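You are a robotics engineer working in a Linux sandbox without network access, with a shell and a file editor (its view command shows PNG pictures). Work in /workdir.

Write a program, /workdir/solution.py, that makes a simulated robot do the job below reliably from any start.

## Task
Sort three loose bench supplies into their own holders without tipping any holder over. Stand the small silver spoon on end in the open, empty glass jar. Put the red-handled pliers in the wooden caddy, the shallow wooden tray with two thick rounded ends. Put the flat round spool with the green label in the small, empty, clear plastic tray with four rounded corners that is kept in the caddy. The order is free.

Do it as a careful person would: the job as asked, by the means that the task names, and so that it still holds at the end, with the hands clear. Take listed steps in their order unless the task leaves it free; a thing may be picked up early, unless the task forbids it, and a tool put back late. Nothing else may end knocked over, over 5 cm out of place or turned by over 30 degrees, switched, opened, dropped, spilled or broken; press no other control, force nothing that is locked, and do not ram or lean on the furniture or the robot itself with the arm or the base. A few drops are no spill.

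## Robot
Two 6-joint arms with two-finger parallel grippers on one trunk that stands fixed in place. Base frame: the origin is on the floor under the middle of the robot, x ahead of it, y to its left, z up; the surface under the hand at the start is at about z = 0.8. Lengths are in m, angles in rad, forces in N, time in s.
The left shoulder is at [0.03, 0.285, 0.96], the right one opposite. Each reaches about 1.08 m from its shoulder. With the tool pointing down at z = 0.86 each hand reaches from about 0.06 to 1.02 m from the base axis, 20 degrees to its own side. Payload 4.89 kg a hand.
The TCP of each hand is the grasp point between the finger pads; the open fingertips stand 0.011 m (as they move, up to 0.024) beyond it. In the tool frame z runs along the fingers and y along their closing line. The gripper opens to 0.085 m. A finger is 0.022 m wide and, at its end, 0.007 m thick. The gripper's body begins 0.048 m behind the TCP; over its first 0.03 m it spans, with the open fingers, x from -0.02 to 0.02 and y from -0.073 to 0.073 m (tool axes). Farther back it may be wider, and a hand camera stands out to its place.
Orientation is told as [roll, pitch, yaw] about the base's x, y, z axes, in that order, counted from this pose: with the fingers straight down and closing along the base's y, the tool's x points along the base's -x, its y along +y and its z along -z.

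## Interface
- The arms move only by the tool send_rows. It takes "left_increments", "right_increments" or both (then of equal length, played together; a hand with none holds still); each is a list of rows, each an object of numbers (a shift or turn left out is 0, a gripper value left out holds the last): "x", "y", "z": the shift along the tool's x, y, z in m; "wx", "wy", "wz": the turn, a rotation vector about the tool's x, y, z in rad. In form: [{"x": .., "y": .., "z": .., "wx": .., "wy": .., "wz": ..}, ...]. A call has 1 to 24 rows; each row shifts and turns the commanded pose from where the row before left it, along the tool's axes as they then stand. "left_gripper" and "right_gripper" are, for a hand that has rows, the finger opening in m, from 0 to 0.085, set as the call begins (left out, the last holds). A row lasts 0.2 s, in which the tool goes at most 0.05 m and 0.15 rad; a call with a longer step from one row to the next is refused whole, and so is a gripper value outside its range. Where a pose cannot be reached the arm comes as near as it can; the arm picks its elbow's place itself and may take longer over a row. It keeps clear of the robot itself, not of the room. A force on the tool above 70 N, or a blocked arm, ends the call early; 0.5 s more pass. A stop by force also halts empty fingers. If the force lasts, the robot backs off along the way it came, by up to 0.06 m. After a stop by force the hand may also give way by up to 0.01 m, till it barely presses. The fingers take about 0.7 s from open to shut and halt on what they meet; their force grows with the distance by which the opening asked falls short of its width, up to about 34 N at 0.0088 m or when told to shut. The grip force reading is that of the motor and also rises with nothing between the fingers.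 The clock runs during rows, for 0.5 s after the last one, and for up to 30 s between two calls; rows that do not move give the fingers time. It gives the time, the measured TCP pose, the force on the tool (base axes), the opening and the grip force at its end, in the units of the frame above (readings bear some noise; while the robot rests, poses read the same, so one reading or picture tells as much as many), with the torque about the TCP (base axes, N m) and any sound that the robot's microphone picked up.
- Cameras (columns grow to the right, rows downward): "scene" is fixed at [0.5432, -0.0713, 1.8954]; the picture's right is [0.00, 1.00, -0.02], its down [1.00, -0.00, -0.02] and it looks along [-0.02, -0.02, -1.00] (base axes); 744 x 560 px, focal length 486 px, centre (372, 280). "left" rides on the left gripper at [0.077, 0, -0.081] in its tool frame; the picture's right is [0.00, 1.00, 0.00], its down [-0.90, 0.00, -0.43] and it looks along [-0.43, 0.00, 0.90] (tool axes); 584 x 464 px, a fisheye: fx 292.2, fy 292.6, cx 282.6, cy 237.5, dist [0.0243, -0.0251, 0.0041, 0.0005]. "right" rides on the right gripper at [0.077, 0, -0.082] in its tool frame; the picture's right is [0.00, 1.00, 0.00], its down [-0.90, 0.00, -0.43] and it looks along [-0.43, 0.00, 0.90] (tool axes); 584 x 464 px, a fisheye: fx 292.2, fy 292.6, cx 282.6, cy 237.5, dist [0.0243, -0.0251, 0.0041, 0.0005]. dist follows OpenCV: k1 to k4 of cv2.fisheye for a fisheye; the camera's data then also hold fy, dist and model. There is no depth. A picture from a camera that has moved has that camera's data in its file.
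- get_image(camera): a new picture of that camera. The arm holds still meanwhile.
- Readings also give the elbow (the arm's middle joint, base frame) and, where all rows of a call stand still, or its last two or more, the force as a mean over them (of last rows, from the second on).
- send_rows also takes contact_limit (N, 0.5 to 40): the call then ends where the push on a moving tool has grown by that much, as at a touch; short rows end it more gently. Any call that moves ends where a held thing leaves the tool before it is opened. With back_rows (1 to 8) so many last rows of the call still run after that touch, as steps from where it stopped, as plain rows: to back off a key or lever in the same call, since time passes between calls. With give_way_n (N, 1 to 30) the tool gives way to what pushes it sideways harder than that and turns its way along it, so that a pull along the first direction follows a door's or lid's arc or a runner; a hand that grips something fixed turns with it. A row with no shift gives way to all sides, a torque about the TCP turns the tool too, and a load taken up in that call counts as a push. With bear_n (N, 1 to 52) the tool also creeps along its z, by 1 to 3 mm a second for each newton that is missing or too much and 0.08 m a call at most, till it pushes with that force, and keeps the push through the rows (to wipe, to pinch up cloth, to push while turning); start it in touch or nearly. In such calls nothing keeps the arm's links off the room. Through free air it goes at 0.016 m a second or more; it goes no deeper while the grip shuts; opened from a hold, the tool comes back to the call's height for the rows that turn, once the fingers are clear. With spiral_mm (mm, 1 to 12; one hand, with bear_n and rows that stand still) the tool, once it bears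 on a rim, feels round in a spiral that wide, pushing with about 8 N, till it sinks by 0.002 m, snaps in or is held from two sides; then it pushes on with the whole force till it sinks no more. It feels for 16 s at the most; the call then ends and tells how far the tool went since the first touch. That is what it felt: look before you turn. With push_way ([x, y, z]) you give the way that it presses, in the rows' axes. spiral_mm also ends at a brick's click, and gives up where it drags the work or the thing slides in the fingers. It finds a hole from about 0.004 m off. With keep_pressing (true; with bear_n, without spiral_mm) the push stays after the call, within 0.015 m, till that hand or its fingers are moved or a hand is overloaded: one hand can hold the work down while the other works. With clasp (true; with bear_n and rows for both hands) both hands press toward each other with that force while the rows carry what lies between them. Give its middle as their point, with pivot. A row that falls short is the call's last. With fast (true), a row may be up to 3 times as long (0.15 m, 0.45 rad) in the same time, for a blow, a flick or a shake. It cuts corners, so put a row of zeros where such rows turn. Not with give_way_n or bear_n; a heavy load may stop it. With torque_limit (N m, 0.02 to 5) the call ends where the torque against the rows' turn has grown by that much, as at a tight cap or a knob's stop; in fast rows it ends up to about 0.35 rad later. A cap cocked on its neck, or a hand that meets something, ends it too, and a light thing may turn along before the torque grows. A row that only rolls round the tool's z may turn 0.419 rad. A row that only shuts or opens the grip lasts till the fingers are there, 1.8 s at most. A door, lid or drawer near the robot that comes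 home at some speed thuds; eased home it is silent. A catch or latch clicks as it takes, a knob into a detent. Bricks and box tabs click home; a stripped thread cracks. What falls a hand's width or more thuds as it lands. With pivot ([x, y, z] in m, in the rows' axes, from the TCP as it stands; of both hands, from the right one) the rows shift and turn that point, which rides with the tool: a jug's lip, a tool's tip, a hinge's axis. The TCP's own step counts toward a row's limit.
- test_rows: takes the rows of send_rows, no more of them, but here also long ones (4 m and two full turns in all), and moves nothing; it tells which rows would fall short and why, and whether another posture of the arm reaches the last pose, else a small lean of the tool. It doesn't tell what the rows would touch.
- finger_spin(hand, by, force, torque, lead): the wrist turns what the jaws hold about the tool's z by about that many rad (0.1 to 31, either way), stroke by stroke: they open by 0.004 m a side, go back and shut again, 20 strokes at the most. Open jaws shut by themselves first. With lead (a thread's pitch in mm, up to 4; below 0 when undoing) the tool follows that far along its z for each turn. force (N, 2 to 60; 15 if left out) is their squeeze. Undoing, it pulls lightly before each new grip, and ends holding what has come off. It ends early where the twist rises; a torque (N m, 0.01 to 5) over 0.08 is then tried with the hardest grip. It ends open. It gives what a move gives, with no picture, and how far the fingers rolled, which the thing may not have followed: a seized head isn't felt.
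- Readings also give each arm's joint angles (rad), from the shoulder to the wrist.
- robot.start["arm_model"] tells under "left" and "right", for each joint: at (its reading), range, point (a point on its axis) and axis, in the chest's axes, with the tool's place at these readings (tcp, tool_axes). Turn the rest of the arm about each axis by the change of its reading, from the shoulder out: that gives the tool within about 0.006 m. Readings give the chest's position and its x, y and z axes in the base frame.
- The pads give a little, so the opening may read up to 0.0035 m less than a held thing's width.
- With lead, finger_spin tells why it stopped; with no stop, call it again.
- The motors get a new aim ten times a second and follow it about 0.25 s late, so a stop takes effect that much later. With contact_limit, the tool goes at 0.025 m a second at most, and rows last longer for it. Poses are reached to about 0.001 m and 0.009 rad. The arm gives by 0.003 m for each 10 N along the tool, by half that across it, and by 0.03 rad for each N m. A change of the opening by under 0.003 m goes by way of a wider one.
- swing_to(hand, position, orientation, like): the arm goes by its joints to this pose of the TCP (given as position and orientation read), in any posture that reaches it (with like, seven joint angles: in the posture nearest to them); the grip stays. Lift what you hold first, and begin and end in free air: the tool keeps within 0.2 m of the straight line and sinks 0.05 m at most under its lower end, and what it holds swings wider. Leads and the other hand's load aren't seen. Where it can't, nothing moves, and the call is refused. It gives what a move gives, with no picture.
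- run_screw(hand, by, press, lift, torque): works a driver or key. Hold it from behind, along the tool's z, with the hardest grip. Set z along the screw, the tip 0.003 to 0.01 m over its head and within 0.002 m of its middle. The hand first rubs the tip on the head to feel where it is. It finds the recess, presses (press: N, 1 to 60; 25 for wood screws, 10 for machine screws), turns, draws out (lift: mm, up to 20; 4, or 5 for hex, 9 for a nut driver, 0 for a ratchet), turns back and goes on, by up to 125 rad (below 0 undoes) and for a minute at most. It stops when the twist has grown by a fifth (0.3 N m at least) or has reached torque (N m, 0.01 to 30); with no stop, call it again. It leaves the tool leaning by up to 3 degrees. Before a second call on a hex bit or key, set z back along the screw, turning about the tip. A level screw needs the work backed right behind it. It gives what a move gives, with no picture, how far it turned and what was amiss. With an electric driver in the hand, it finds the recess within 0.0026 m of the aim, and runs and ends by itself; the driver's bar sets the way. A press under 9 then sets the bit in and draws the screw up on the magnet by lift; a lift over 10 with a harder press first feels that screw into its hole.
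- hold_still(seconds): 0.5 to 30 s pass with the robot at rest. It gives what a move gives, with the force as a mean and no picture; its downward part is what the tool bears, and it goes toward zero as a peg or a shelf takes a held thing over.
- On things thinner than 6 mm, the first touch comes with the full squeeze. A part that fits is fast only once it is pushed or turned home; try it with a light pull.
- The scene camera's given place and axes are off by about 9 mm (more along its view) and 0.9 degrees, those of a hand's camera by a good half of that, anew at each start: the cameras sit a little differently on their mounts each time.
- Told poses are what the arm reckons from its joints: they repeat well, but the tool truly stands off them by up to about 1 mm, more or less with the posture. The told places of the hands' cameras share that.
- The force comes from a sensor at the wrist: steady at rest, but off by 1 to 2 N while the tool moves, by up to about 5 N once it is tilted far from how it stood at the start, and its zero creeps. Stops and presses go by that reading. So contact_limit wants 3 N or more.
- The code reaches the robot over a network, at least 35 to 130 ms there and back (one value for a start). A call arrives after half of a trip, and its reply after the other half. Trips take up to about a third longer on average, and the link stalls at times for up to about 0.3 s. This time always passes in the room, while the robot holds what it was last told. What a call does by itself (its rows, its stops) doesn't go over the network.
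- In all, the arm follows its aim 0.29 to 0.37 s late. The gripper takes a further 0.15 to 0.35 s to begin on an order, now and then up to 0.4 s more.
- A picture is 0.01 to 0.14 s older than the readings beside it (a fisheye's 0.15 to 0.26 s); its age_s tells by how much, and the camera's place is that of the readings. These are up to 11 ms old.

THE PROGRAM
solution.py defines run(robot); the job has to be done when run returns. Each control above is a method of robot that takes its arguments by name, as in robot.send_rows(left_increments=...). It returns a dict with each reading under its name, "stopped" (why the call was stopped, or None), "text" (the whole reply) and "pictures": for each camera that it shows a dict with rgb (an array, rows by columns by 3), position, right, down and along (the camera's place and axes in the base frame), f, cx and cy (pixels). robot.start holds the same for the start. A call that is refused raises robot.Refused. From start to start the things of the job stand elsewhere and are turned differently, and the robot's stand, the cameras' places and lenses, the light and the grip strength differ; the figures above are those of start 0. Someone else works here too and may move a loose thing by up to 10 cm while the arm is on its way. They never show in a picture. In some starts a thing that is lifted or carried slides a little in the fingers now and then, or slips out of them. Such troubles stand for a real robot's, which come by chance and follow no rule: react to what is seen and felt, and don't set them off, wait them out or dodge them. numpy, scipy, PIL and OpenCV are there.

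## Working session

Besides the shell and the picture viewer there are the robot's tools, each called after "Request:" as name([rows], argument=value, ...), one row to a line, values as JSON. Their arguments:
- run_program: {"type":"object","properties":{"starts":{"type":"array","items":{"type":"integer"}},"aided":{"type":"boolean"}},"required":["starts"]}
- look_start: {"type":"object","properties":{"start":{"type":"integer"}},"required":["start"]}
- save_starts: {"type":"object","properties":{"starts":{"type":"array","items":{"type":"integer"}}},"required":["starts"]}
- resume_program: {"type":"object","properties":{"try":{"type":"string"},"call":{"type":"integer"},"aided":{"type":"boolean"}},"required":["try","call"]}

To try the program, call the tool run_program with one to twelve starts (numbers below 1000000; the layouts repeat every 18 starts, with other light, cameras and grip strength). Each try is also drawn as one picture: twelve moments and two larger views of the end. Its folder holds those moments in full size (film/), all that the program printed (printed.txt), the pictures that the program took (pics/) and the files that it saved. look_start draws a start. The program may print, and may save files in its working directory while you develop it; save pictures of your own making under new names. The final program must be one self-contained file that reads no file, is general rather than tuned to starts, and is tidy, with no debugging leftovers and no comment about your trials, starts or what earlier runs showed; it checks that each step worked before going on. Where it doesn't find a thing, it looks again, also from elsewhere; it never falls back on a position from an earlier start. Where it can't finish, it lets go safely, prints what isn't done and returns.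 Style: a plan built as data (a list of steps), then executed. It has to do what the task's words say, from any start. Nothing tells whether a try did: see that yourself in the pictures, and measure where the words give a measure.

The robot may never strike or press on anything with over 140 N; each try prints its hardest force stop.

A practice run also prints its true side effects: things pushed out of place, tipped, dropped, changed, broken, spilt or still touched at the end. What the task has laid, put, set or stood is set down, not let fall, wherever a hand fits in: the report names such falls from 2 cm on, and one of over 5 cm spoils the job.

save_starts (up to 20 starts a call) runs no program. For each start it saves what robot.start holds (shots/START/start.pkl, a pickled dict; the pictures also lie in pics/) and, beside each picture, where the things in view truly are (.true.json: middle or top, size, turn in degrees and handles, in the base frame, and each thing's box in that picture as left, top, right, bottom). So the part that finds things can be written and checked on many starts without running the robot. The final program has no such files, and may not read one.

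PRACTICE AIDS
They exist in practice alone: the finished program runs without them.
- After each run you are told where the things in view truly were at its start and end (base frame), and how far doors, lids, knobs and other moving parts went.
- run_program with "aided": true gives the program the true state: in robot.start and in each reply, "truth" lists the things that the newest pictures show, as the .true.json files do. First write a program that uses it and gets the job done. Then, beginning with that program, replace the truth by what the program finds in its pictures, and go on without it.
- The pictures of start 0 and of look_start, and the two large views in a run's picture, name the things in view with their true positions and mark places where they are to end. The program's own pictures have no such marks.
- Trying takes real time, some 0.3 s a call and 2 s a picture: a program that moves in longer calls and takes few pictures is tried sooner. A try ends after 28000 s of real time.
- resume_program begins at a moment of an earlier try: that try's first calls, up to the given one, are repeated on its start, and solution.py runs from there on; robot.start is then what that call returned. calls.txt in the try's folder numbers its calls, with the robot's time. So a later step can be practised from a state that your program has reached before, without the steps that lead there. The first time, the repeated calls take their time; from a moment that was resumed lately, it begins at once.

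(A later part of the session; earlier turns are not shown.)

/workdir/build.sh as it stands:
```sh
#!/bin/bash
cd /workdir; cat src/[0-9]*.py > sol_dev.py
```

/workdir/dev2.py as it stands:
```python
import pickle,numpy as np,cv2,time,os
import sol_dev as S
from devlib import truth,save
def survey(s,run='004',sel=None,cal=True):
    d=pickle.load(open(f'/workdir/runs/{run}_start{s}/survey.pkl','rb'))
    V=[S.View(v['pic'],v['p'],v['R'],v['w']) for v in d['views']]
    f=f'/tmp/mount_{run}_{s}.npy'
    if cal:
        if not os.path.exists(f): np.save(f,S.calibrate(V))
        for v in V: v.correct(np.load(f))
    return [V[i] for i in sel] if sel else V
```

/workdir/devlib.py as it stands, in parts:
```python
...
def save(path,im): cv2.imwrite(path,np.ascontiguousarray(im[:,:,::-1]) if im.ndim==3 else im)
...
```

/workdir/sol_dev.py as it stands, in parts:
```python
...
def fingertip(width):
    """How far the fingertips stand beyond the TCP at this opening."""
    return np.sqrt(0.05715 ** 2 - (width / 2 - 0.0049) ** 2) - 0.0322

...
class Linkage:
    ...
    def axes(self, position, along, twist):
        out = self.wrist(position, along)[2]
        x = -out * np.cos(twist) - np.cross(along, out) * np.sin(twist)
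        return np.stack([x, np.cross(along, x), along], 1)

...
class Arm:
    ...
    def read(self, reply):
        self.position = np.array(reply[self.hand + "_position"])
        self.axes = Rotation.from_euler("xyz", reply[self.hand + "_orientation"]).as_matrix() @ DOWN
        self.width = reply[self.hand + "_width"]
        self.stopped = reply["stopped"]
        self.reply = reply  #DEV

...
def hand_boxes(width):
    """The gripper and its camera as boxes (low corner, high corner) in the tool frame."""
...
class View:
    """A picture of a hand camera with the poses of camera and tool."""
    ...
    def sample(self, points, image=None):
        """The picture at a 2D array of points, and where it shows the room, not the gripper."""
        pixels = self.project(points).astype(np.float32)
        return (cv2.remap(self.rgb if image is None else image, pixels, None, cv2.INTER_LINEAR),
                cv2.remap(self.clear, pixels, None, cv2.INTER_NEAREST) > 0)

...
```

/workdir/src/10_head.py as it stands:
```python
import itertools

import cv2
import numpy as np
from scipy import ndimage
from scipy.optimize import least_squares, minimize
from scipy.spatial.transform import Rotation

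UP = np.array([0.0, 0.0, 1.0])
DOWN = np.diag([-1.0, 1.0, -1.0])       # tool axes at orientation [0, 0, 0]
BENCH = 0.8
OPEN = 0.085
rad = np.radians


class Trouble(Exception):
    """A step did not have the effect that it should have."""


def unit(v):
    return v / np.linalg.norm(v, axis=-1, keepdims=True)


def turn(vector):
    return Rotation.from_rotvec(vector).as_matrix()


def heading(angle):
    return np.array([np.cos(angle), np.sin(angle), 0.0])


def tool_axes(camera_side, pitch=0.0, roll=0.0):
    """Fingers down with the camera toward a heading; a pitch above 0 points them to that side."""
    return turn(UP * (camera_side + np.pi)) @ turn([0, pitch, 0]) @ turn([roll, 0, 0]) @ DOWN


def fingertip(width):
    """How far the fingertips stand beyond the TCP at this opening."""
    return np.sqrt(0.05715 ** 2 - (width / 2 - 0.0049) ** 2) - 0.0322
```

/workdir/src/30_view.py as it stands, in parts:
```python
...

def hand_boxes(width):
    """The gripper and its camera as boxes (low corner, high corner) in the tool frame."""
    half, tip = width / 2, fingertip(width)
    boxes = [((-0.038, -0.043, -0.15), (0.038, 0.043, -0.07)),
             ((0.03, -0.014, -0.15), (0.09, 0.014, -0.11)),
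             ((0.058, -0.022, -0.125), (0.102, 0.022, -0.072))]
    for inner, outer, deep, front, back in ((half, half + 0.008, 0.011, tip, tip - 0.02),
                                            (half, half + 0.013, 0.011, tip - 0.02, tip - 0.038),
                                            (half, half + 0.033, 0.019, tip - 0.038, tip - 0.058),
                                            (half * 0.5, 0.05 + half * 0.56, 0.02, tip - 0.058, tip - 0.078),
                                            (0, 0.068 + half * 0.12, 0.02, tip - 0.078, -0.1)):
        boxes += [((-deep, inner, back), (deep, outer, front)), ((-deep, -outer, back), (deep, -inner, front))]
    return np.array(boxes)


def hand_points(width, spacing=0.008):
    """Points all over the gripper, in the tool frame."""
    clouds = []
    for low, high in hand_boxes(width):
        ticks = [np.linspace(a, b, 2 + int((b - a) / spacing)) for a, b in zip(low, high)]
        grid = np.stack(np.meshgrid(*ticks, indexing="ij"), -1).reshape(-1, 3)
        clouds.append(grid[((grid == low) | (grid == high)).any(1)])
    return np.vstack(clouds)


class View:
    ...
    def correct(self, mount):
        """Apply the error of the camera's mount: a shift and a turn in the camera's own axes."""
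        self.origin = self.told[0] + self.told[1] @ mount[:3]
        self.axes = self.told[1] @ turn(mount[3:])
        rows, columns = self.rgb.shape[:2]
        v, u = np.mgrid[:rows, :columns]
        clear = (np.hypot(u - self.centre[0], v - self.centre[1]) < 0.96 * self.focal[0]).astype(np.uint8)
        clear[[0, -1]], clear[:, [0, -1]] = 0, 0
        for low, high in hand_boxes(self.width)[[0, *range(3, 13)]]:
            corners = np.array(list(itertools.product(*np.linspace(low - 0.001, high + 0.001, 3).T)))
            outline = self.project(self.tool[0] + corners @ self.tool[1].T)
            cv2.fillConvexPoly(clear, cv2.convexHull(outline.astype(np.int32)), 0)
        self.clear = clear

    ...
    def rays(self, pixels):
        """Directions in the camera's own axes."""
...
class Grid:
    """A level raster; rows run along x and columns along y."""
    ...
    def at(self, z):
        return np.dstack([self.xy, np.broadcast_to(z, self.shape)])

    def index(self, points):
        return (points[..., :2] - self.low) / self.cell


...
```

Request:
run_program(starts=[0,5,8,10,11,13,15,17])

```text
start 0: the program ran to its end; ended at 78 s after 67 calls; force stops 0; side effects: none; picture: runs/005_start0/film.png
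truly, at the start (base frame, m): bead spoon middle [0.499, -0.236, 0.807], turned -15.0 degrees; empty bead jar middle [0.64, -0.203, 0.839], turned 142.0 degrees; pliers middle [0.879, -0.19, 0.808], turned 176.0 degrees; wooden caddy middle [0.521, 0.126, 0.828], turned 83.0 degrees; stretch cord spool middle [0.447, -0.14, 0.806], turned 78.0 degrees; clear spool tray middle [0.573, 0.038, 0.812], turned 83.0 degrees; cleaner lid middle [0.681, -0.35, 0.916], turned to -0.0 degrees (shut 0.0, open 100.0); ultrasonic cleaner plug middle [0.408, -0.3, 0.885], turned 90.0 degrees; ultrasonic cleaner middle [0.697, -0.35, 0.855], turned 90.0 degrees; ultrasonic cleaner cord middle [0.496, -0.328, 0.811]; cleaner start key middle [0.781, -0.35, 0.854], slid to -0.0 (shut 0.0, open 0.002); glue carton middle [0.601, 0.165, 0.818], turned 83.0 degrees; small glue bottle middle [0.601, 0.173, 0.815], turned 160.0 degrees; bead reamer middle [0.566, 0.187, 0.81], turned 82.0 degrees; tweezer leg middle [0.517, 0.217, 0.809], turned to -0.0 degrees (shut 0.0, open 2.0); beaded bangle middle [0.57, -0.51, 0.804], turned 90.0 degrees
truly, at the end (base frame, m): bead spoon middle [0.499, -0.236, 0.807], turned -15.0 degrees; empty bead jar middle [0.64, -0.203, 0.839], turned 142.0 degrees; pliers middle [0.879, -0.19, 0.808], turned 176.0 degrees; wooden caddy middle [0.521, 0.126, 0.828], turned 83.0 degrees; stretch cord spool middle [0.447, -0.14, 0.806], turned 78.0 degrees; clear spool tray middle [0.573, 0.038, 0.812], turned 83.0 degrees; needle case cap middle [0.629, -0.038, 0.818], turned 83.0 degrees; clear thread spool middle [0.497, 0.038, 0.81], turned 90.0 degrees; spool plug middle [0.489, 0.085, 0.811], turned 90.0 degrees; beading wire spool middle [0.541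, 0.109, 0.812], turned 32.0 degrees; ultrasonic cleaner plug middle [0.408, -0.3, 0.885], turned 90.0 degrees; split ring middle [0.72, 0.067, 0.804], turned 90.0 degrees; glue carton middle [0.601, 0.165, 0.818], turned 83.0 degrees; bead cap middle [0.727, 0.082, 0.804], turned 90.0 degrees; bead reamer middle [0.566, 0.187, 0.81], turned 82.0 degrees; bronze wire offcut middle [0.742, 0.096, 0.816], turned 90.0 degrees
truly, parts that move: cleaner lid turns from 0 (shut) to 100 (open) degrees: -0 at the start, -0 to -0 on the way, -0 at the end; cleaner start key slides from 0 (shut) to 2 (open) mm: -0 at the start, -0 to -0 on the way, -0 at the end; tweezer leg turns from 0 (shut) to 2 (open) degrees: -0 at the start, -0 to -0 on the way, -0 at the end

start 5: the program ran to its end; ended at 53 s after 49 calls; force stops 0; side effects: none; picture: runs/005_start5/film.png
truly, at the start (base frame, m): bead spoon middle [0.333, -0.116, 0.807], turned 117.0 degrees; empty bead jar middle [0.597, -0.101, 0.839], turned -67.0 degrees; pliers middle [0.922, -0.078, 0.808], turned 168.0 degrees; wooden caddy middle [0.421, 0.226, 0.828], turned 83.0 degrees; stretch cord spool middle [0.471, -0.026, 0.806], turned 112.0 degrees; clear spool tray middle [0.473, 0.138, 0.812], turned 83.0 degrees; cleaner lid middle [0.581, -0.25, 0.916], turned to -0.0 degrees (shut 0.0, open 100.0); cleaner start key middle [0.681, -0.25, 0.854], slid to -0.0 (shut 0.0, open 0.002); ultrasonic cleaner middle [0.597, -0.25, 0.855], turned 90.0 degrees; water jug middle [0.73, -0.43, 0.872], turned -180.0 degrees; glue carton middle [0.501, 0.265, 0.818], turned 83.0 degrees; small glue bottle middle [0.501, 0.273, 0.815], turned 160.0 degrees; beaded bangle middle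 [0.56, -0.41, 0.804], turned 90.0 degrees; beading wire spool middle [0.441, 0.209, 0.812], turned 32.0 degrees; bead reamer middle [0.466, 0.287, 0.81], turned 82.0 degrees; leaf charm middle [0.622, 0.254, 0.812], turned 94.0 degrees
truly, at the end (base frame, m): bead spoon middle [0.333, -0.116, 0.807], turned 117.0 degrees; empty bead jar middle [0.597, -0.101, 0.839], turned -67.0 degrees; pliers middle [0.922, -0.078, 0.808], turned 168.0 degrees; wooden caddy middle [0.421, 0.226, 0.828], turned 83.0 degrees; stretch cord spool middle [0.471, -0.026, 0.806], turned 112.0 degrees; clear spool tray middle [0.473, 0.138, 0.812], turned 83.0 degrees; clear thread spool middle [0.397, 0.138, 0.81], turned 90.0 degrees; beading wire spool middle [0.441, 0.209, 0.812], turned 32.0 degrees; spool plug middle [0.389, 0.185, 0.811], turned 90.0 degrees; needle case cap middle [0.529, 0.062, 0.818], turned 83.0 degrees; glue carton middle [0.501, 0.265, 0.818], turned 83.0 degrees; bead reamer middle [0.466, 0.287, 0.81], turned 82.0 degrees; tweezer leg middle [0.417, 0.317, 0.809], turned to -0.0 degrees (shut 0.0, open 2.0); steel tweezers middle [0.422, 0.318, 0.806], turned 16.0 degrees; tangle of chain middle [0.62, 0.241, 0.807], turned 90.0 degrees; tangle of chain middle [0.638, 0.217, 0.807], turned 90.0 degrees
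truly, parts that move: cleaner lid turns from 0 (shut) to 100 (open) degrees: -0 at the start, -0 to -0 on the way, -0 at the end; cleaner start key slides from 0 (shut) to 2 (open) mm: -0 at the start, -0 to -0 on the way, -0 at the end; tweezer leg turns from 0 (shut) to 2 (open) degrees: -0 at the start, -0 to -0 on the way, -0 at the end

start 8: the program ran to its end; ended at 57 s after 49 calls; force stops 0; side effects: none; picture: runs/005_start8/film.png
truly, at the start (base frame, m): bead spoon middle [0.499, -0.239, 0.807], turned 87.0 degrees; empty bead jar middle [0.788, -0.228, 0.839], turned 0.0 degrees; pliers middle [0.876, -0.135, 0.808], turned 174.0 degrees; wooden caddy middle [0.571, 0.076, 0.828], turned 83.0 degrees; stretch cord spool middle [0.603, -0.217, 0.806], turned -20.0 degrees; clear spool tray middle [0.623, -0.012, 0.812], turned 83.0 degrees; cleaner lid middle [0.731, -0.4, 0.916], turned to -0.0 degrees (shut 0.0, open 100.0); ultrasonic cleaner plug middle [0.458, -0.35, 0.885], turned 90.0 degrees; ultrasonic cleaner middle [0.747, -0.4, 0.855], turned 90.0 degrees; tweezer leg middle [0.567, 0.167, 0.809], turned to -0.0 degrees (shut 0.0, open 2.0); steel tweezers middle [0.572, 0.169, 0.806], turned 16.0 degrees; bead reamer middle [0.616, 0.137, 0.81], turned 82.0 degrees; glue carton middle [0.651, 0.115, 0.818], turned 83.0 degrees; beading wire spool middle [0.591, 0.059, 0.812], turned 32.0 degrees; ultrasonic cleaner cord middle [0.546, -0.378, 0.811]; small glue bottle middle [0.651, 0.123, 0.815], turned 160.0 degrees
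truly, at the end (base frame, m): bead spoon middle [0.499, -0.239, 0.807], turned 87.0 degrees; empty bead jar middle [0.788, -0.228, 0.839], turned 0.0 degrees; pliers middle [0.876, -0.135, 0.808], turned 174.0 degrees; wooden caddy middle [0.571, 0.076, 0.828], turned 83.0 degrees; stretch cord spool middle [0.603, -0.217, 0.806], turned -20.0 degrees; clear spool tray middle [0.623, -0.012, 0.812], turned 83.0 degrees; tweezer leg middle [0.567, 0.167, 0.809], turned to -0.0 degrees (shut 0.0, open 2.0); spool plug middle [0.539, 0.035, 0.811], turned 90.0 degrees; steel tweezers middle [0.572, 0.169, 0.806], turned 16.0 degrees; beading wire spool middle [0.591, 0.059, 0.812], turned 32.0 degrees; bead reamer middle [0.616, 0.137, 0.81], turned 82.0 degrees; clear thread spool middle [0.547, -0.011, 0.81], turned 90.0 degrees; glue carton middle [0.651, 0.115, 0.818], turned 83.0 degrees; UV resin lamp plug middle [0.458, 0.56, 0.885], turned 90.0 degrees; marked zip packet middle [0.744, 0.181, 0.817], turned 136.0 degrees; needle case cap middle [0.679, -0.088, 0.818], turned 83.0 degrees
truly, parts that move: cleaner lid turns from 0 (shut) to 100 (open) degrees: -0 at the start, -0 to -0 on the way, -0 at the end; tweezer leg turns from 0 (shut) to 2 (open) degrees: -0 at the start, -0 to -0 on the way, -0 at the end; cleaner start key slides from 0 (shut) to 2 (open) mm: -0 at the start, -0 to -0 on the way, -0 at the end

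start 10: the program ran to its end; ended at 51 s after 49 calls; force stops 0; side effects: none; picture: runs/005_start10/film.png
truly, at the start (base frame, m): bead spoon middle [0.331, -0.139, 0.807], turned -60.0 degrees; empty bead jar middle [0.613, -0.164, 0.839], turned -93.0 degrees; pliers middle [0.619, -0.062, 0.808], turned -6.0 degrees; wooden caddy middle [0.371, 0.176, 0.828], turned 83.0 degrees; stretch cord spool middle [0.491, -0.158, 0.806], turned 46.0 degrees; clear spool tray middle [0.423, 0.088, 0.812], turned 83.0 degrees; cleaner lid middle [0.531, -0.3, 0.916], turned to -0.0 degrees (shut 0.0, open 100.0); cleaner start key middle [0.631, -0.3, 0.854], slid to -0.0 (shut 0.0, open 0.002); ultrasonic cleaner middle [0.547, -0.3, 0.855], turned 90.0 degrees; water jug middle [0.68, -0.48, 0.872], turned -180.0 degrees; leaf charm middle [0.572, 0.204, 0.812], turned 94.0 degrees; teardrop blank middle [0.608, 0.165, 0.812], turned 28.0 degrees; tangle of chain middle [0.588, 0.167, 0.807], turned 90.0 degrees; tangle of chain middle [0.57, 0.191, 0.807], turned 90.0 degrees; tangle of findings middle [0.6, 0.185, 0.807], turned 90.0 degrees; silver cuff middle [0.778, -0.235, 0.816], turned 0.0 degrees
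truly, at the end (base frame, m): bead spoon middle [0.331, -0.139, 0.807], turned -60.0 degrees; empty bead jar middle [0.613, -0.164, 0.839], turned -93.0 degrees; pliers middle [0.619, -0.062, 0.808], turned -6.0 degrees; wooden caddy middle [0.371, 0.176, 0.828], turned 83.0 degrees; stretch cord spool middle [0.491, -0.158, 0.806], turned 46.0 degrees; clear spool tray middle [0.423, 0.088, 0.812], turned 83.0 degrees; beading wire spool middle [0.391, 0.159, 0.812], turned 32.0 degrees; glue carton middle [0.451, 0.215, 0.818], turned 83.0 degrees; spool plug middle [0.339, 0.135, 0.811], turned 90.0 degrees; clear thread spool middle [0.347, 0.088, 0.81], turned 90.0 degrees; bead reamer middle [0.416, 0.237, 0.81], turned 82.0 degrees; needle case cap middle [0.479, 0.012, 0.818], turned 83.0 degrees; leaf charm middle [0.572, 0.204, 0.812], turned 94.0 degrees; tangle of chain middle [0.57, 0.191, 0.807], turned 90.0 degrees; tangle of chain middle [0.588, 0.167, 0.807], turned 90.0 degrees; tweezer leg middle [0.367, 0.267, 0.809], turned to -0.0 degrees (shut 0.0, open 2.0)
truly, parts that move: cleaner lid turns from 0 (shut) to 100 (open) degrees: -0 at the start, -0 to -0 on the way, -0 at the end; cleaner start key slides from 0 (shut) to 2 (open) mm: -0 at the start, -0 to -0 on the way, -0 at the end; UV lamp start key slides from 0 (shut) to 2 (open) mm: -0 at the start, -0 to -0 on the way, -0 at the end; tweezer leg turns from 0 (shut) to 2 (open) degrees: -0 at the start, -0 to -0 on the way, -0 at the end

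start 11: the program ran to its end; ended at 51 s after 49 calls; force stops 0; side effects: none; picture: runs/005_start11/film.png
truly, at the start (base frame, m): bead spoon middle [0.482, -0.23, 0.807], turned -165.0 degrees; empty bead jar middle [0.661, -0.222, 0.839], turned -110.0 degrees; pliers middle [0.775, -0.145, 0.808], turned 79.0 degrees; wooden caddy middle [0.521, 0.126, 0.828], turned 83.0 degrees; stretch cord spool middle [0.439, -0.137, 0.806], turned 35.0 degrees; clear spool tray middle [0.573, 0.038, 0.812], turned 83.0 degrees; ultrasonic cleaner plug middle [0.408, -0.3, 0.885], turned 90.0 degrees; cleaner lid middle [0.681, -0.35, 0.916], turned to -0.0 degrees (shut 0.0, open 100.0); spool plug middle [0.489, 0.085, 0.811], turned 90.0 degrees; ultrasonic cleaner cord middle [0.496, -0.328, 0.811]; clear thread spool middle [0.497, 0.038, 0.81], turned 90.0 degrees; beading wire spool middle [0.541, 0.109, 0.812], turned 32.0 degrees; bead reamer middle [0.566, 0.187, 0.81], turned 82.0 degrees; glue carton middle [0.601, 0.165, 0.818], turned 83.0 degrees; tweezer leg middle [0.517, 0.217, 0.809], turned to -0.0 degrees (shut 0.0, open 2.0); steel tweezers middle [0.522, 0.218, 0.806], turned 16.0 degrees
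truly, at the end (base frame, m): bead spoon middle [0.482, -0.23, 0.807], turned -165.0 degrees; empty bead jar middle [0.661, -0.222, 0.839], turned -110.0 degrees; pliers middle [0.775, -0.145, 0.808], turned 79.0 degrees; wooden caddy middle [0.521, 0.126, 0.828], turned 83.0 degrees; stretch cord spool middle [0.439, -0.137, 0.806], turned 35.0 degrees; clear spool tray middle [0.573, 0.038, 0.812], turned 83.0 degrees; spool plug middle [0.489, 0.085, 0.811], turned 90.0 degrees; beading wire spool middle [0.541, 0.109, 0.812], turned 32.0 degrees; clear thread spool middle [0.497, 0.038, 0.81], turned 90.0 degrees; tweezer leg middle [0.517, 0.217, 0.809], turned to -0.0 degrees (shut 0.0, open 2.0); bead reamer middle [0.566, 0.187, 0.81], turned 82.0 degrees; glue carton middle [0.601, 0.165, 0.818], turned 83.0 degrees; needle case cap middle [0.629, -0.038, 0.818], turned 83.0 degrees; marked zip packet middle [0.694, 0.231, 0.817], turned 136.0 degrees; leaf charm middle [0.722, 0.154, 0.812], turned 94.0 degrees; tangle of chain middle [0.72, 0.141, 0.807], turned 90.0 degrees
truly, parts that move: cleaner lid turns from 0 (shut) to 100 (open) degrees: -0 at the start, -0 to -0 on the way, -0 at the end; tweezer leg turns from 0 (shut) to 2 (open) degrees: -0 at the start, -0 to -0 on the way, -0 at the end; cleaner start key slides from 0 (shut) to 2 (open) mm: -0 at the start, -0 to -0 on the way, -0 at the end

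start 13: the program ran to its end; ended at 51 s after 49 calls; force stops 0; side effects: none; picture: runs/005_start13/film.png
truly, at the start (base frame, m): bead spoon middle [0.455, -0.148, 0.807], turned 0.0 degrees; empty bead jar middle [0.776, -0.208, 0.839], turned 160.0 degrees; pliers middle [1.024, -0.08, 0.808], turned 5.0 degrees; wooden caddy middle [0.571, 0.126, 0.828], turned 83.0 degrees; stretch cord spool middle [0.665, -0.187, 0.806], turned 121.0 degrees; clear spool tray middle [0.623, 0.038, 0.812], turned 83.0 degrees; ultrasonic cleaner plug middle [0.458, -0.3, 0.885], turned 90.0 degrees; glue carton middle [0.651, 0.165, 0.818], turned 83.0 degrees; bead reamer middle [0.616, 0.187, 0.81], turned 82.0 degrees; tweezer leg middle [0.567, 0.217, 0.809], turned to -0.0 degrees (shut 0.0, open 2.0); steel tweezers middle [0.572, 0.218, 0.806], turned 16.0 degrees; beading wire spool middle [0.591, 0.109, 0.812], turned 32.0 degrees; spool plug middle [0.539, 0.085, 0.811], turned 90.0 degrees; marked zip packet middle [0.744, 0.231, 0.817], turned 136.0 degrees; clear thread spool middle [0.547, 0.038, 0.81], turned 90.0 degrees; leaf charm middle [0.772, 0.154, 0.812], turned 94.0 degrees
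truly, at the end (base frame, m): bead spoon middle [0.455, -0.148, 0.807], turned 0.0 degrees; empty bead jar middle [0.776, -0.208, 0.839], turned 160.0 degrees; pliers middle [1.024, -0.08, 0.808], turned 5.0 degrees; wooden caddy middle [0.571, 0.126, 0.828], turned 83.0 degrees; stretch cord spool middle [0.665, -0.187, 0.806], turned 121.0 degrees; clear spool tray middle [0.623, 0.038, 0.812], turned 83.0 degrees; spool plug middle [0.539, 0.085, 0.811], turned 90.0 degrees; clear thread spool middle [0.547, 0.038, 0.81], turned 90.0 degrees; beading wire spool middle [0.591, 0.109, 0.812], turned 32.0 degrees; tweezer leg middle [0.567, 0.217, 0.809], turned to -0.0 degrees (shut 0.0, open 2.0); bead reamer middle [0.616, 0.187, 0.81], turned 82.0 degrees; glue carton middle [0.651, 0.165, 0.818], turned 83.0 degrees; needle case cap middle [0.679, -0.038, 0.818], turned 83.0 degrees; UV resin lamp plug middle [0.458, 0.61, 0.885], turned 90.0 degrees; marked zip packet middle [0.744, 0.231, 0.817], turned 136.0 degrees; leaf charm middle [0.772, 0.154, 0.812], turned 94.0 degrees
truly, parts that move: tweezer leg turns from 0 (shut) to 2 (open) degrees: -0 at the start, -0 to -0 on the way, -0 at the end; cleaner lid turns from 0 (shut) to 100 (open) degrees: -0 at the start, -0 to -0 on the way, -0 at the end; cleaner start key slides from 0 (shut) to 2 (open) mm: -0 at the start, -0 to -0 on the way, -0 at the end

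start 15: the program ran to its end; ended at 57 s after 49 calls; force stops 0; side effects: none; picture: runs/005_start15/film.png
truly, at the start (base frame, m): bead spoon middle [0.547, -0.163, 0.807], turned -168.0 degrees; empty bead jar middle [0.792, -0.197, 0.839], turned -112.0 degrees; pliers middle [0.914, -0.187, 0.808], turned 120.0 degrees; wooden caddy middle [0.571, 0.076, 0.828], turned 83.0 degrees; stretch cord spool middle [0.549, -0.262, 0.806], turned -16.0 degrees; clear spool tray middle [0.623, -0.012, 0.812], turned 83.0 degrees; ultrasonic cleaner plug middle [0.458, -0.35, 0.885], turned 90.0 degrees; cleaner lid middle [0.731, -0.4, 0.916], turned to -0.0 degrees (shut 0.0, open 100.0); ultrasonic cleaner cord middle [0.546, -0.378, 0.811]; spool plug middle [0.539, 0.035, 0.811], turned 90.0 degrees; ultrasonic cleaner middle [0.747, -0.4, 0.855], turned 90.0 degrees; beaded bangle middle [0.62, -0.56, 0.804], turned 90.0 degrees; clear thread spool middle [0.547, -0.012, 0.81], turned 90.0 degrees; beading wire spool middle [0.591, 0.059, 0.812], turned 32.0 degrees; tweezer leg middle [0.567, 0.167, 0.809], turned to -0.0 degrees (shut 0.0, open 2.0); steel tweezers middle [0.572, 0.168, 0.806], turned 16.0 degrees
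truly, at the end (base frame, m): bead spoon middle [0.547, -0.163, 0.807], turned -168.0 degrees; empty bead jar middle [0.792, -0.197, 0.839], turned -112.0 degrees; pliers middle [0.914, -0.187, 0.808], turned 120.0 degrees; wooden caddy middle [0.571, 0.076, 0.828], turned 83.0 degrees; stretch cord spool middle [0.549, -0.262, 0.806], turned -16.0 degrees; clear spool tray middle [0.623, -0.012, 0.812], turned 83.0 degrees; tweezer leg middle [0.567, 0.167, 0.809], turned to -0.0 degrees (shut 0.0, open 2.0); spool plug middle [0.539, 0.035, 0.811], turned 90.0 degrees; steel tweezers middle [0.572, 0.168, 0.806], turned 16.0 degrees; beading wire spool middle [0.591, 0.059, 0.812], turned 32.0 degrees; bead reamer middle [0.616, 0.137, 0.81], turned 82.0 degrees; clear thread spool middle [0.547, -0.012, 0.81], turned 90.0 degrees; glue carton middle [0.651, 0.115, 0.818], turned 83.0 degrees; UV resin lamp plug middle [0.458, 0.56, 0.885], turned 90.0 degrees; marked zip packet middle [0.744, 0.181, 0.817], turned 136.0 degrees; needle case cap middle [0.679, -0.088, 0.818], turned 83.0 degrees
truly, parts that move: cleaner lid turns from 0 (shut) to 100 (open) degrees: -0 at the start, -0 to -0 on the way, -0 at the end; tweezer leg turns from 0 (shut) to 2 (open) degrees: -0 at the start, -0 to -0 on the way, -0 at the end; cleaner start key slides from 0 (shut) to 2 (open) mm: -0 at the start, -0 to -0 on the way, -0 at the end; felt polishing wheel turns from -3600 (shut) to 3600 (open) degrees: -3600 at the start, -3600 to -3600 on the way, -3600 at the end

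start 17: the program ran to its end; ended at 58 s after 49 calls; force stops 0; side effects: none; picture: runs/005_start17/film.png
truly, at the start (base frame, m): bead spoon middle [0.322, -0.204, 0.807], turned -14.0 degrees; empty bead jar middle [0.435, -0.079, 0.839], turned 118.0 degrees; pliers middle [0.646, -0.063, 0.808], turned -171.0 degrees; wooden caddy middle [0.371, 0.176, 0.828], turned 83.0 degrees; stretch cord spool middle [0.309, -0.101, 0.806], turned -98.0 degrees; clear spool tray middle [0.423, 0.088, 0.812], turned 83.0 degrees; cleaner lid middle [0.531, -0.3, 0.916], turned to -0.0 degrees (shut 0.0, open 100.0); ultrasonic cleaner middle [0.547, -0.3, 0.855], turned 90.0 degrees; cleaner start key middle [0.631, -0.3, 0.854], slid to -0.0 (shut 0.0, open 0.002); glue carton middle [0.451, 0.215, 0.818], turned 83.0 degrees; leaf charm middle [0.572, 0.204, 0.812], turned 94.0 degrees; marked zip packet middle [0.544, 0.281, 0.817], turned 136.0 degrees; tangle of chain middle [0.57, 0.191, 0.807], turned 90.0 degrees; tangle of findings middle [0.569, 0.229, 0.807], turned 90.0 degrees; square glass bead middle [0.604, 0.307, 0.826], turned 164.0 degrees; teardrop blank middle [0.608, 0.165, 0.812], turned 28.0 degrees
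truly, at the end (base frame, m): bead spoon middle [0.322, -0.204, 0.807], turned -14.0 degrees; empty bead jar middle [0.435, -0.079, 0.839], turned 118.0 degrees; pliers middle [0.646, -0.063, 0.808], turned -171.0 degrees; wooden caddy middle [0.371, 0.176, 0.828], turned 83.0 degrees; stretch cord spool middle [0.309, -0.101, 0.806], turned -98.0 degrees; clear spool tray middle [0.423, 0.088, 0.812], turned 83.0 degrees; beading wire spool middle [0.391, 0.159, 0.812], turned 32.0 degrees; glue carton middle [0.451, 0.215, 0.818], turned 83.0 degrees; spool plug middle [0.339, 0.135, 0.811], turned 90.0 degrees; clear thread spool middle [0.347, 0.088, 0.81], turned 90.0 degrees; bead reamer middle [0.416, 0.237, 0.81], turned 82.0 degrees; needle case cap middle [0.479, 0.012, 0.818], turned 83.0 degrees; leaf charm middle [0.572, 0.204, 0.812], turned 94.0 degrees; tangle of chain middle [0.57, 0.191, 0.807], turned 90.0 degrees; tangle of chain middle [0.588, 0.167, 0.807], turned 90.0 degrees; tweezer leg middle [0.367, 0.267, 0.809], turned to -0.0 degrees (shut 0.0, open 2.0)
truly, parts that move: cleaner lid turns from 0 (shut) to 100 (open) degrees: -0 at the start, -0 to -0 on the way, -0 at the end; cleaner start key slides from 0 (shut) to 2 (open) mm: -0 at the start, -0 to -0 on the way, -0 at the end; UV lamp start key slides from 0 (shut) to 2 (open) mm: -0 at the start, -0 to -0 on the way, -0 at the end; tweezer leg turns from 0 (shut) to 2 (open) degrees: -0 at the start, -0 to -0 on the way, -0 at the end
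```

```bash
cd /workdir && grep -l -i "stopped" runs/005_*/log.txt; python3 - <<'E'
from dev2 import *
side=pickle.load(open('runs/005_start0/side.pkl','rb'))
ims=[]
for k,d in enumerate(side):
    v=S.View(d['pic'],d['lp'],d['lR'],0.085)
    res=0.0005; a,b=np.mgrid[-0.24:0.04:res,-0.11:0.11:res]
    ax=0 if k==0 else 1
    T=np.zeros(a.shape+(3,)); T[...,2]=a; T[...,ax]=b
    im,_=v.sample(d['p']+T@d['R'].T); im=np.clip((im/255.)**0.6*255,0,255).astype(np.uint8)
    for lo,hi in S.hand_boxes(d['w']):
        cv2.rectangle(im,(int((lo[ax]+0.11)/res),int((lo[2]+0.24)/res)),(int((hi[ax]+0.11)/res),int((hi[2]+0.24)/res)),(255,0,0),1)
    ims.append(im)
save('/tmp/a.png',np.hstack(ims))
E
```

```text
(no output)
```

View /tmp/a.png

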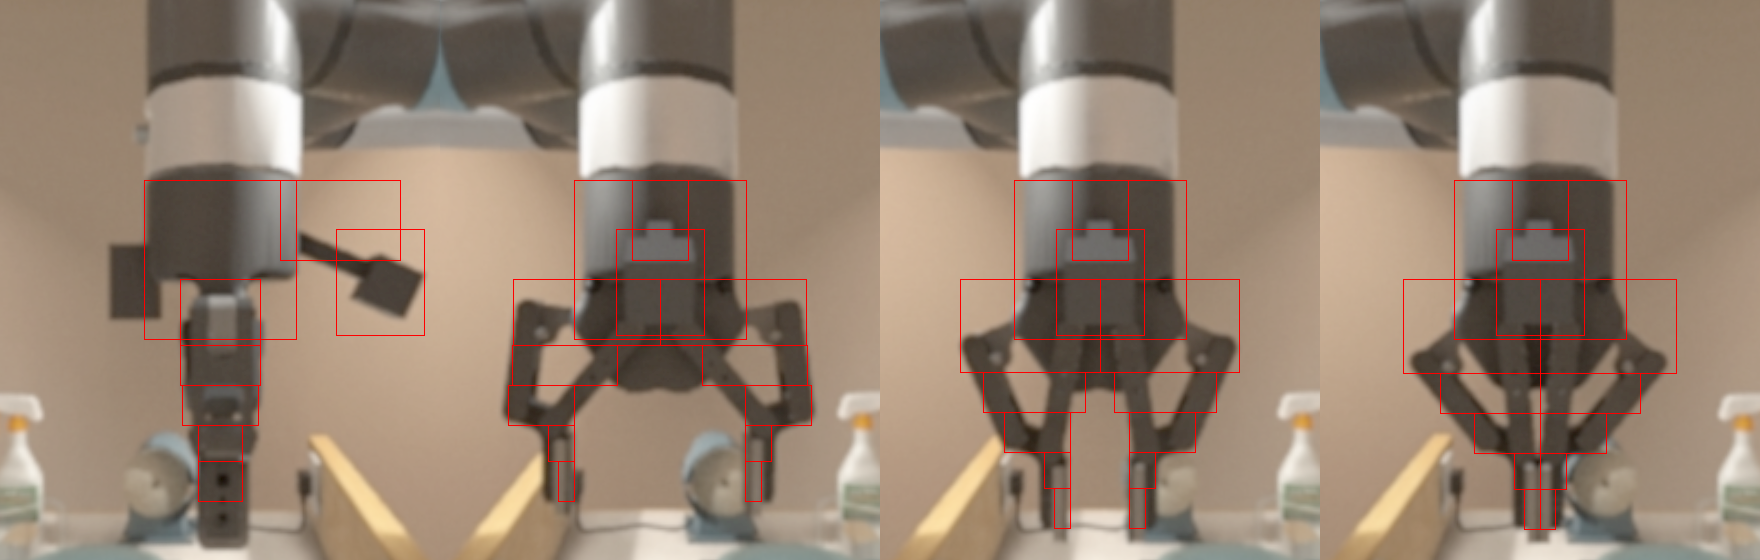

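```bash
cd /workdir && python3 - <<'E'
s=open('src/30_view.py').read()
a=s.index('def hand_boxes'); b=s.index('def hand_points')
s=s[:a]+'''def hand_boxes(width):
    """The gripper as boxes (low corner, high corner) in the tool frame; the last two are its camera."""
    half, tip = width / 2, fingertip(width)
    boxes = []
    for inner, outer, deep, front, back in ((half, half + 0.011, 0.011, tip, tip - 0.012),
                                            (half, half + 0.015, 0.011, tip - 0.012, tip - 0.036),
                                            (half * 0.8, half + 0.034, 0.017, tip - 0.036, tip - 0.058),
                                            (half * 0.4, 0.05 + half * 0.6, 0.019, tip - 0.058, tip - 0.078),
                                            (0, 0.065 + half * 0.2, 0.02, tip - 0.078, -0.09)):
        boxes += [((-deep, inner, back), (deep, outer, front)), ((-deep, -outer, back), (deep, -inner, front))]
    return np.array(boxes + [((-0.02, -0.03, -0.1), (0.02, 0.03, -0.046)),
                             ((-0.034, -0.036, -0.15), (0.036, 0.036, -0.098)),
                             ((-0.056, -0.018, -0.12), (-0.03, 0.018, -0.08)),
                             ((0.03, -0.01, -0.125), (0.075, 0.01, -0.095)),
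                             ((0.06, -0.021, -0.115), (0.103, 0.021, -0.072))])


'''+s[b:]
s=s.replace("hand_boxes(self.width)[[0, *range(3, 13)]]","hand_boxes(self.width)[:-2]")
open('src/30_view.py','w').write(s)
E
./build.sh; sed -i "s/run='004'/run='005'/" dev2.py
cat > st.py <<'E'
from dev2 import *
from scipy import ndimage
import sys
def depth(ref,others,levels):
    v,u=np.mgrid[0:ref.rgb.shape[0]:2,0:ref.rgb.shape[1]:2]
    pix=np.dstack([u,v]).astype(np.float32)
    d=(ref.rays(pix)@ref.axes.T).astype(np.float32)
    ok0=cv2.erode(ref.clear[::2,::2],np.ones((5,5)))>0
    ok0&=d[...,2]<-0.5
    d=d/np.minimum(d[...,2:],-0.1)
    def prep(w): return cv2.GaussianBlur(np.log(w.rgb.astype(np.float32)+20),(0,0),1.2)
    def band(c):
        e=c-cv2.GaussianBlur(c,(0,0),1.5)
        return e/np.sqrt(cv2.blur(cv2.transform(e*e,np.ones((1,3))),(5,5))+0.025**2)[...,None]
    a=band(prep(ref)[::2,::2]); L=[prep(w) for w in others]
    sc=[]
    for z in levels:
        P=ref.origin+d*(z-ref.origin[2]); ss=[]
        for w,l in zip(others,L):
            c,ok=w.sample(P,l)
            ss.append(cv2.blur(cv2.transform(a*band(c),np.ones((1,3))),(5,5))*ok)
        ss=np.sort(ss,0); sc.append(ss[-2])
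    sc=np.array(sc); k=sc.argmax(0); best=sc.max(0)
    far=np.abs(np.arange(len(levels))[:,None,None]-k)>3
    second=np.where(far,sc,-1).max(0)
    ok=ok0&(best>0.5)&(best-second>0.15)&(k>0)&(k<len(levels)-1)
    z=levels[k]
    return ref.origin+d*(z-ref.origin[2])[...,None],ok
if __name__=='__main__':
  out=[]
  for s in map(int,sys.argv[1:]):
    V=survey(s); R=V[2:12]; g=S.Grid((0.12,-0.55),(1.1,0.4),0.003); lv=np.arange(0.78,1.0,0.004)
    t=time.time(); pts=[]
    for i in range(len(R)):
        o=sorted(range(len(R)),key=lambda j:abs(j-i))[1:4]
        P,ok=depth(R[i],[R[j] for j in o],lv); pts.append(np.c_[P[ok],np.full(ok.sum(),i)])
    print(time.time()-t); pts=np.vstack(pts); np.save(f'/tmp/pts{s}.npy',pts)
    H=np.zeros(g.shape); ij=g.index(pts).round().astype(int); k=(ij>=0).all(1)&(ij<g.shape).all(1)
    np.maximum.at(H,tuple(ij[k].T),pts[k,2])
    im=cv2.applyColorMap(np.clip((H-0.79)/0.21*255,0,255).astype(np.uint8),cv2.COLORMAP_TURBO)[...,::-1]*(H>0)[...,None]
    out.append(im)
  save('/tmp/a.png',cv2.resize(np.hstack(out),None,fx=1.8,fy=1.8,interpolation=cv2.INTER_NEAREST))
E
python3 st.py 0 5 13 2>&1 | grep -v -i warn; cat log.txt
```

```text
12.363687515258789
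12.038574695587158
12.440258264541626
mount [  3.2   0.5 -12.   -4.    2.3  -7.3] 2661 px 0.22
mount [ 4.1 -1.1  6.5 -0.1 -3.9 -4.1] 1742 px 0.36
mount [-5.5 -6.1 -4.8 -0.6 -6.4 -0.9] 1964 px 0.24
```

View /tmp/a.png

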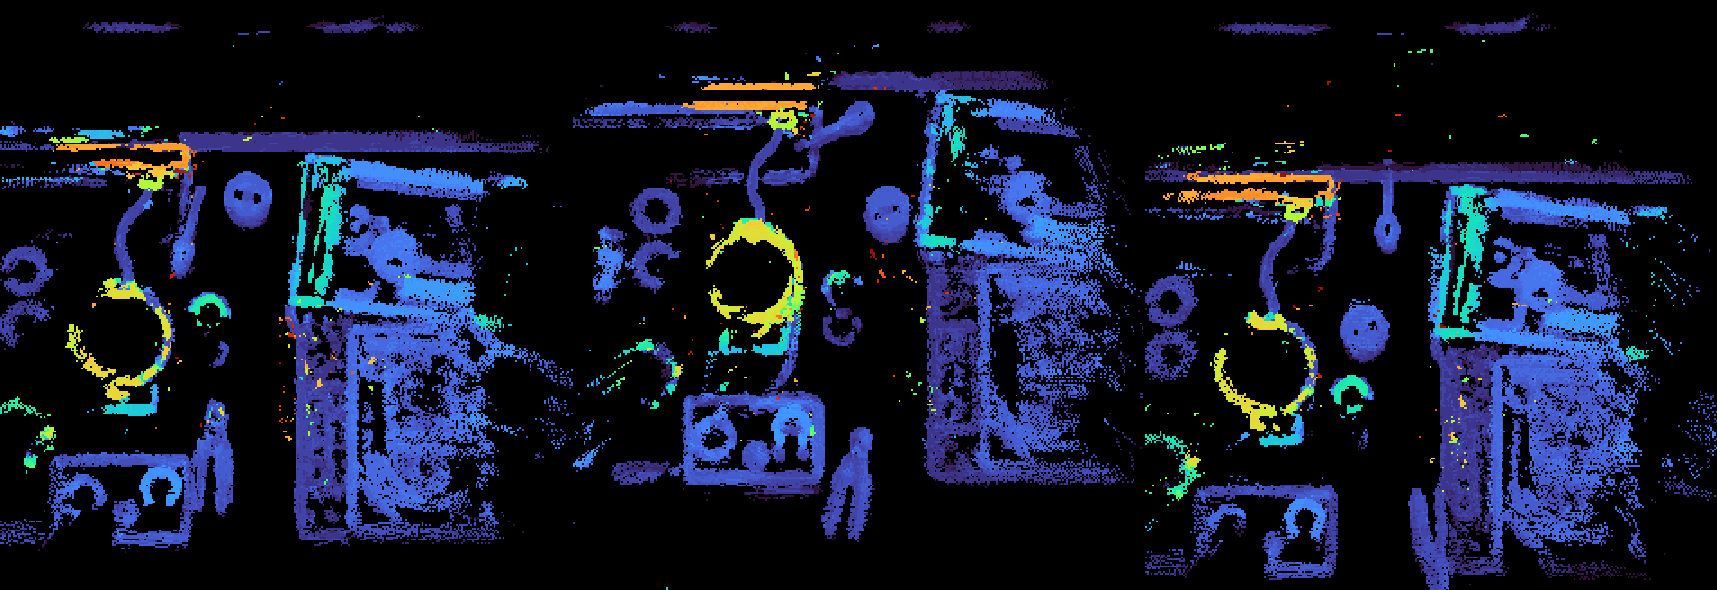

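```bash
cd /workdir && cat > src/40_map.py <<'E'

# ---------------------------------------------------------------- what stands in the way

def edge_points(view, partners):
    """The places in the room of a view's edges, found by sweeping a level plane through them."""
    def logs(some):
        return cv2.GaussianBlur(np.log(some.rgb.astype(np.float32) + 20), (0, 0), 1.2)

    def window(a, b):
        return cv2.blur(cv2.transform(a * b, np.ones((1, 3))), (5, 5))

    def detail(image):
        fine = image - cv2.GaussianBlur(image, (0, 0), 1.5)
        return fine / np.sqrt(window(fine, fine) + 0.025 ** 2)[..., None]

    v, u = np.mgrid[:view.rgb.shape[0]:2, :view.rgb.shape[1]:2]
    rays = (view.rays(np.dstack([u, v])) @ view.axes.T).astype(np.float32)
    usable = (cv2.erode(view.clear[::2, ::2], np.ones((5, 5))) > 0) & (rays[..., 2] < -0.5)
    rays /= np.minimum(rays[..., 2:], -0.1)
    own = logs(view)[::2, ::2]
    slope = np.sqrt(sum((cv2.Sobel(own, -1, dx, 1 - dx) ** 2).sum(2) for dx in (0, 1)))
    usable &= slope > 0.75 * cv2.dilate(slope, np.ones((5, 5)))
    own, images = detail(own), [logs(partner) for partner in partners]
    levels = BENCH + np.arange(-0.02, 0.2, 0.004)
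    scores = []
    for z in levels:
        samples = [partner.sample(view.origin + rays * (z - view.origin[2]), image)
                   for partner, image in zip(partners, images)]
        scores.append(np.sort([(window(own, detail(seen)) * clear)[usable] for seen, clear in samples], 0)[-2])
    scores = np.array(scores)
    level, best = scores.argmax(0), scores.max(0)
    rival = np.where(abs(np.arange(len(levels))[:, None] - level) > 3, scores, -1).max(0)
    sure = (best > 0.5) & (best > rival + 0.15) & (level > 0) & (level < len(levels) - 1)
    return view.origin + rays[usable][sure] * (levels[level[sure], None] - view.origin[2])


def relief_points(row):
    """Points on what stands on the bench, each confirmed from another view of the row."""
    clouds = [edge_points(view, [row[j] for j in sorted(range(len(row)), key=lambda j: abs(j - i))[1:4]])
              for i, view in enumerate(row)]
    kept = []
    for i, cloud in enumerate(clouds):
        others = cKDTree(np.vstack(clouds[:i] + clouds[i + 1:]))
        kept.append(cloud[others.query(cloud, k=3)[0][:, -1] < 0.008])
    return np.vstack(kept)

E
sed -i 's/^from scipy.spatial.transform/from scipy.spatial import cKDTree\nfrom scipy.spatial.transform/' src/10_head.py; ./build.sh
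cat > st2.py <<'E'
from dev2 import *
import warnings; warnings.simplefilter('ignore')
a=[];b=[]
for s in (0,5,8,10,11,13,15,17):
    V=survey(s); g=S.Grid((0.16,-0.42),(1.14,0.2),0.003)
    pts=S.relief_points(V[2:12]); np.save(f'/tmp/pts{s}.npy',pts)
    H=np.zeros(g.shape); ij=g.index(pts).round().astype(int); k=(ij>=0).all(1)&(ij<g.shape).all(1)
    np.maximum.at(H,tuple(ij[k].T),pts[k,2])
    a.append(cv2.applyColorMap(np.clip((H-0.79)/0.21*255,0,255).astype(np.uint8),cv2.COLORMAP_TURBO)[...,::-1]*(H>0)[...,None])
    cs=[v.sample(g.at(0.808)) for v in V]
    b.append(np.nan_to_num(np.nanmedian([np.where(o[...,None],c,np.nan) for c,o in cs],0)).astype(np.uint8))
save('/tmp/a.png',np.vstack([np.hstack(a),np.hstack(b)]))
E
time python3 st2.py; cat log.txt
```

```text
mount [  3.2   0.5 -12.   -4.    2.3  -7.3] 2661 px 0.22
mount [ 4.1 -1.1  6.5 -0.1 -3.9 -4.1] 1742 px 0.36
mount [-5.5 -6.1 -4.8 -0.6 -6.4 -0.9] 1964 px 0.24
mount [-4.3 -0.3  3.5  2.3 -5.7  0.3] 1714 px 0.26
mount [-3.5  2.7 -0.1  4.8 -1.2  2. ] 3255 px 0.29
mount [ 2.1  0.1 -3.6  2.5 11.1 -8.4] 3187 px 0.24
mount [ 2.9  0.  -3.   0.7  5.1  0.3] 2050 px 0.28
mount [  1.5  -0.5   0.5  -5.5   1.3 -10.9] 2333 px 0.3
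real	1m32.202s
user	1m36.624s
sys	0m2.501s
```

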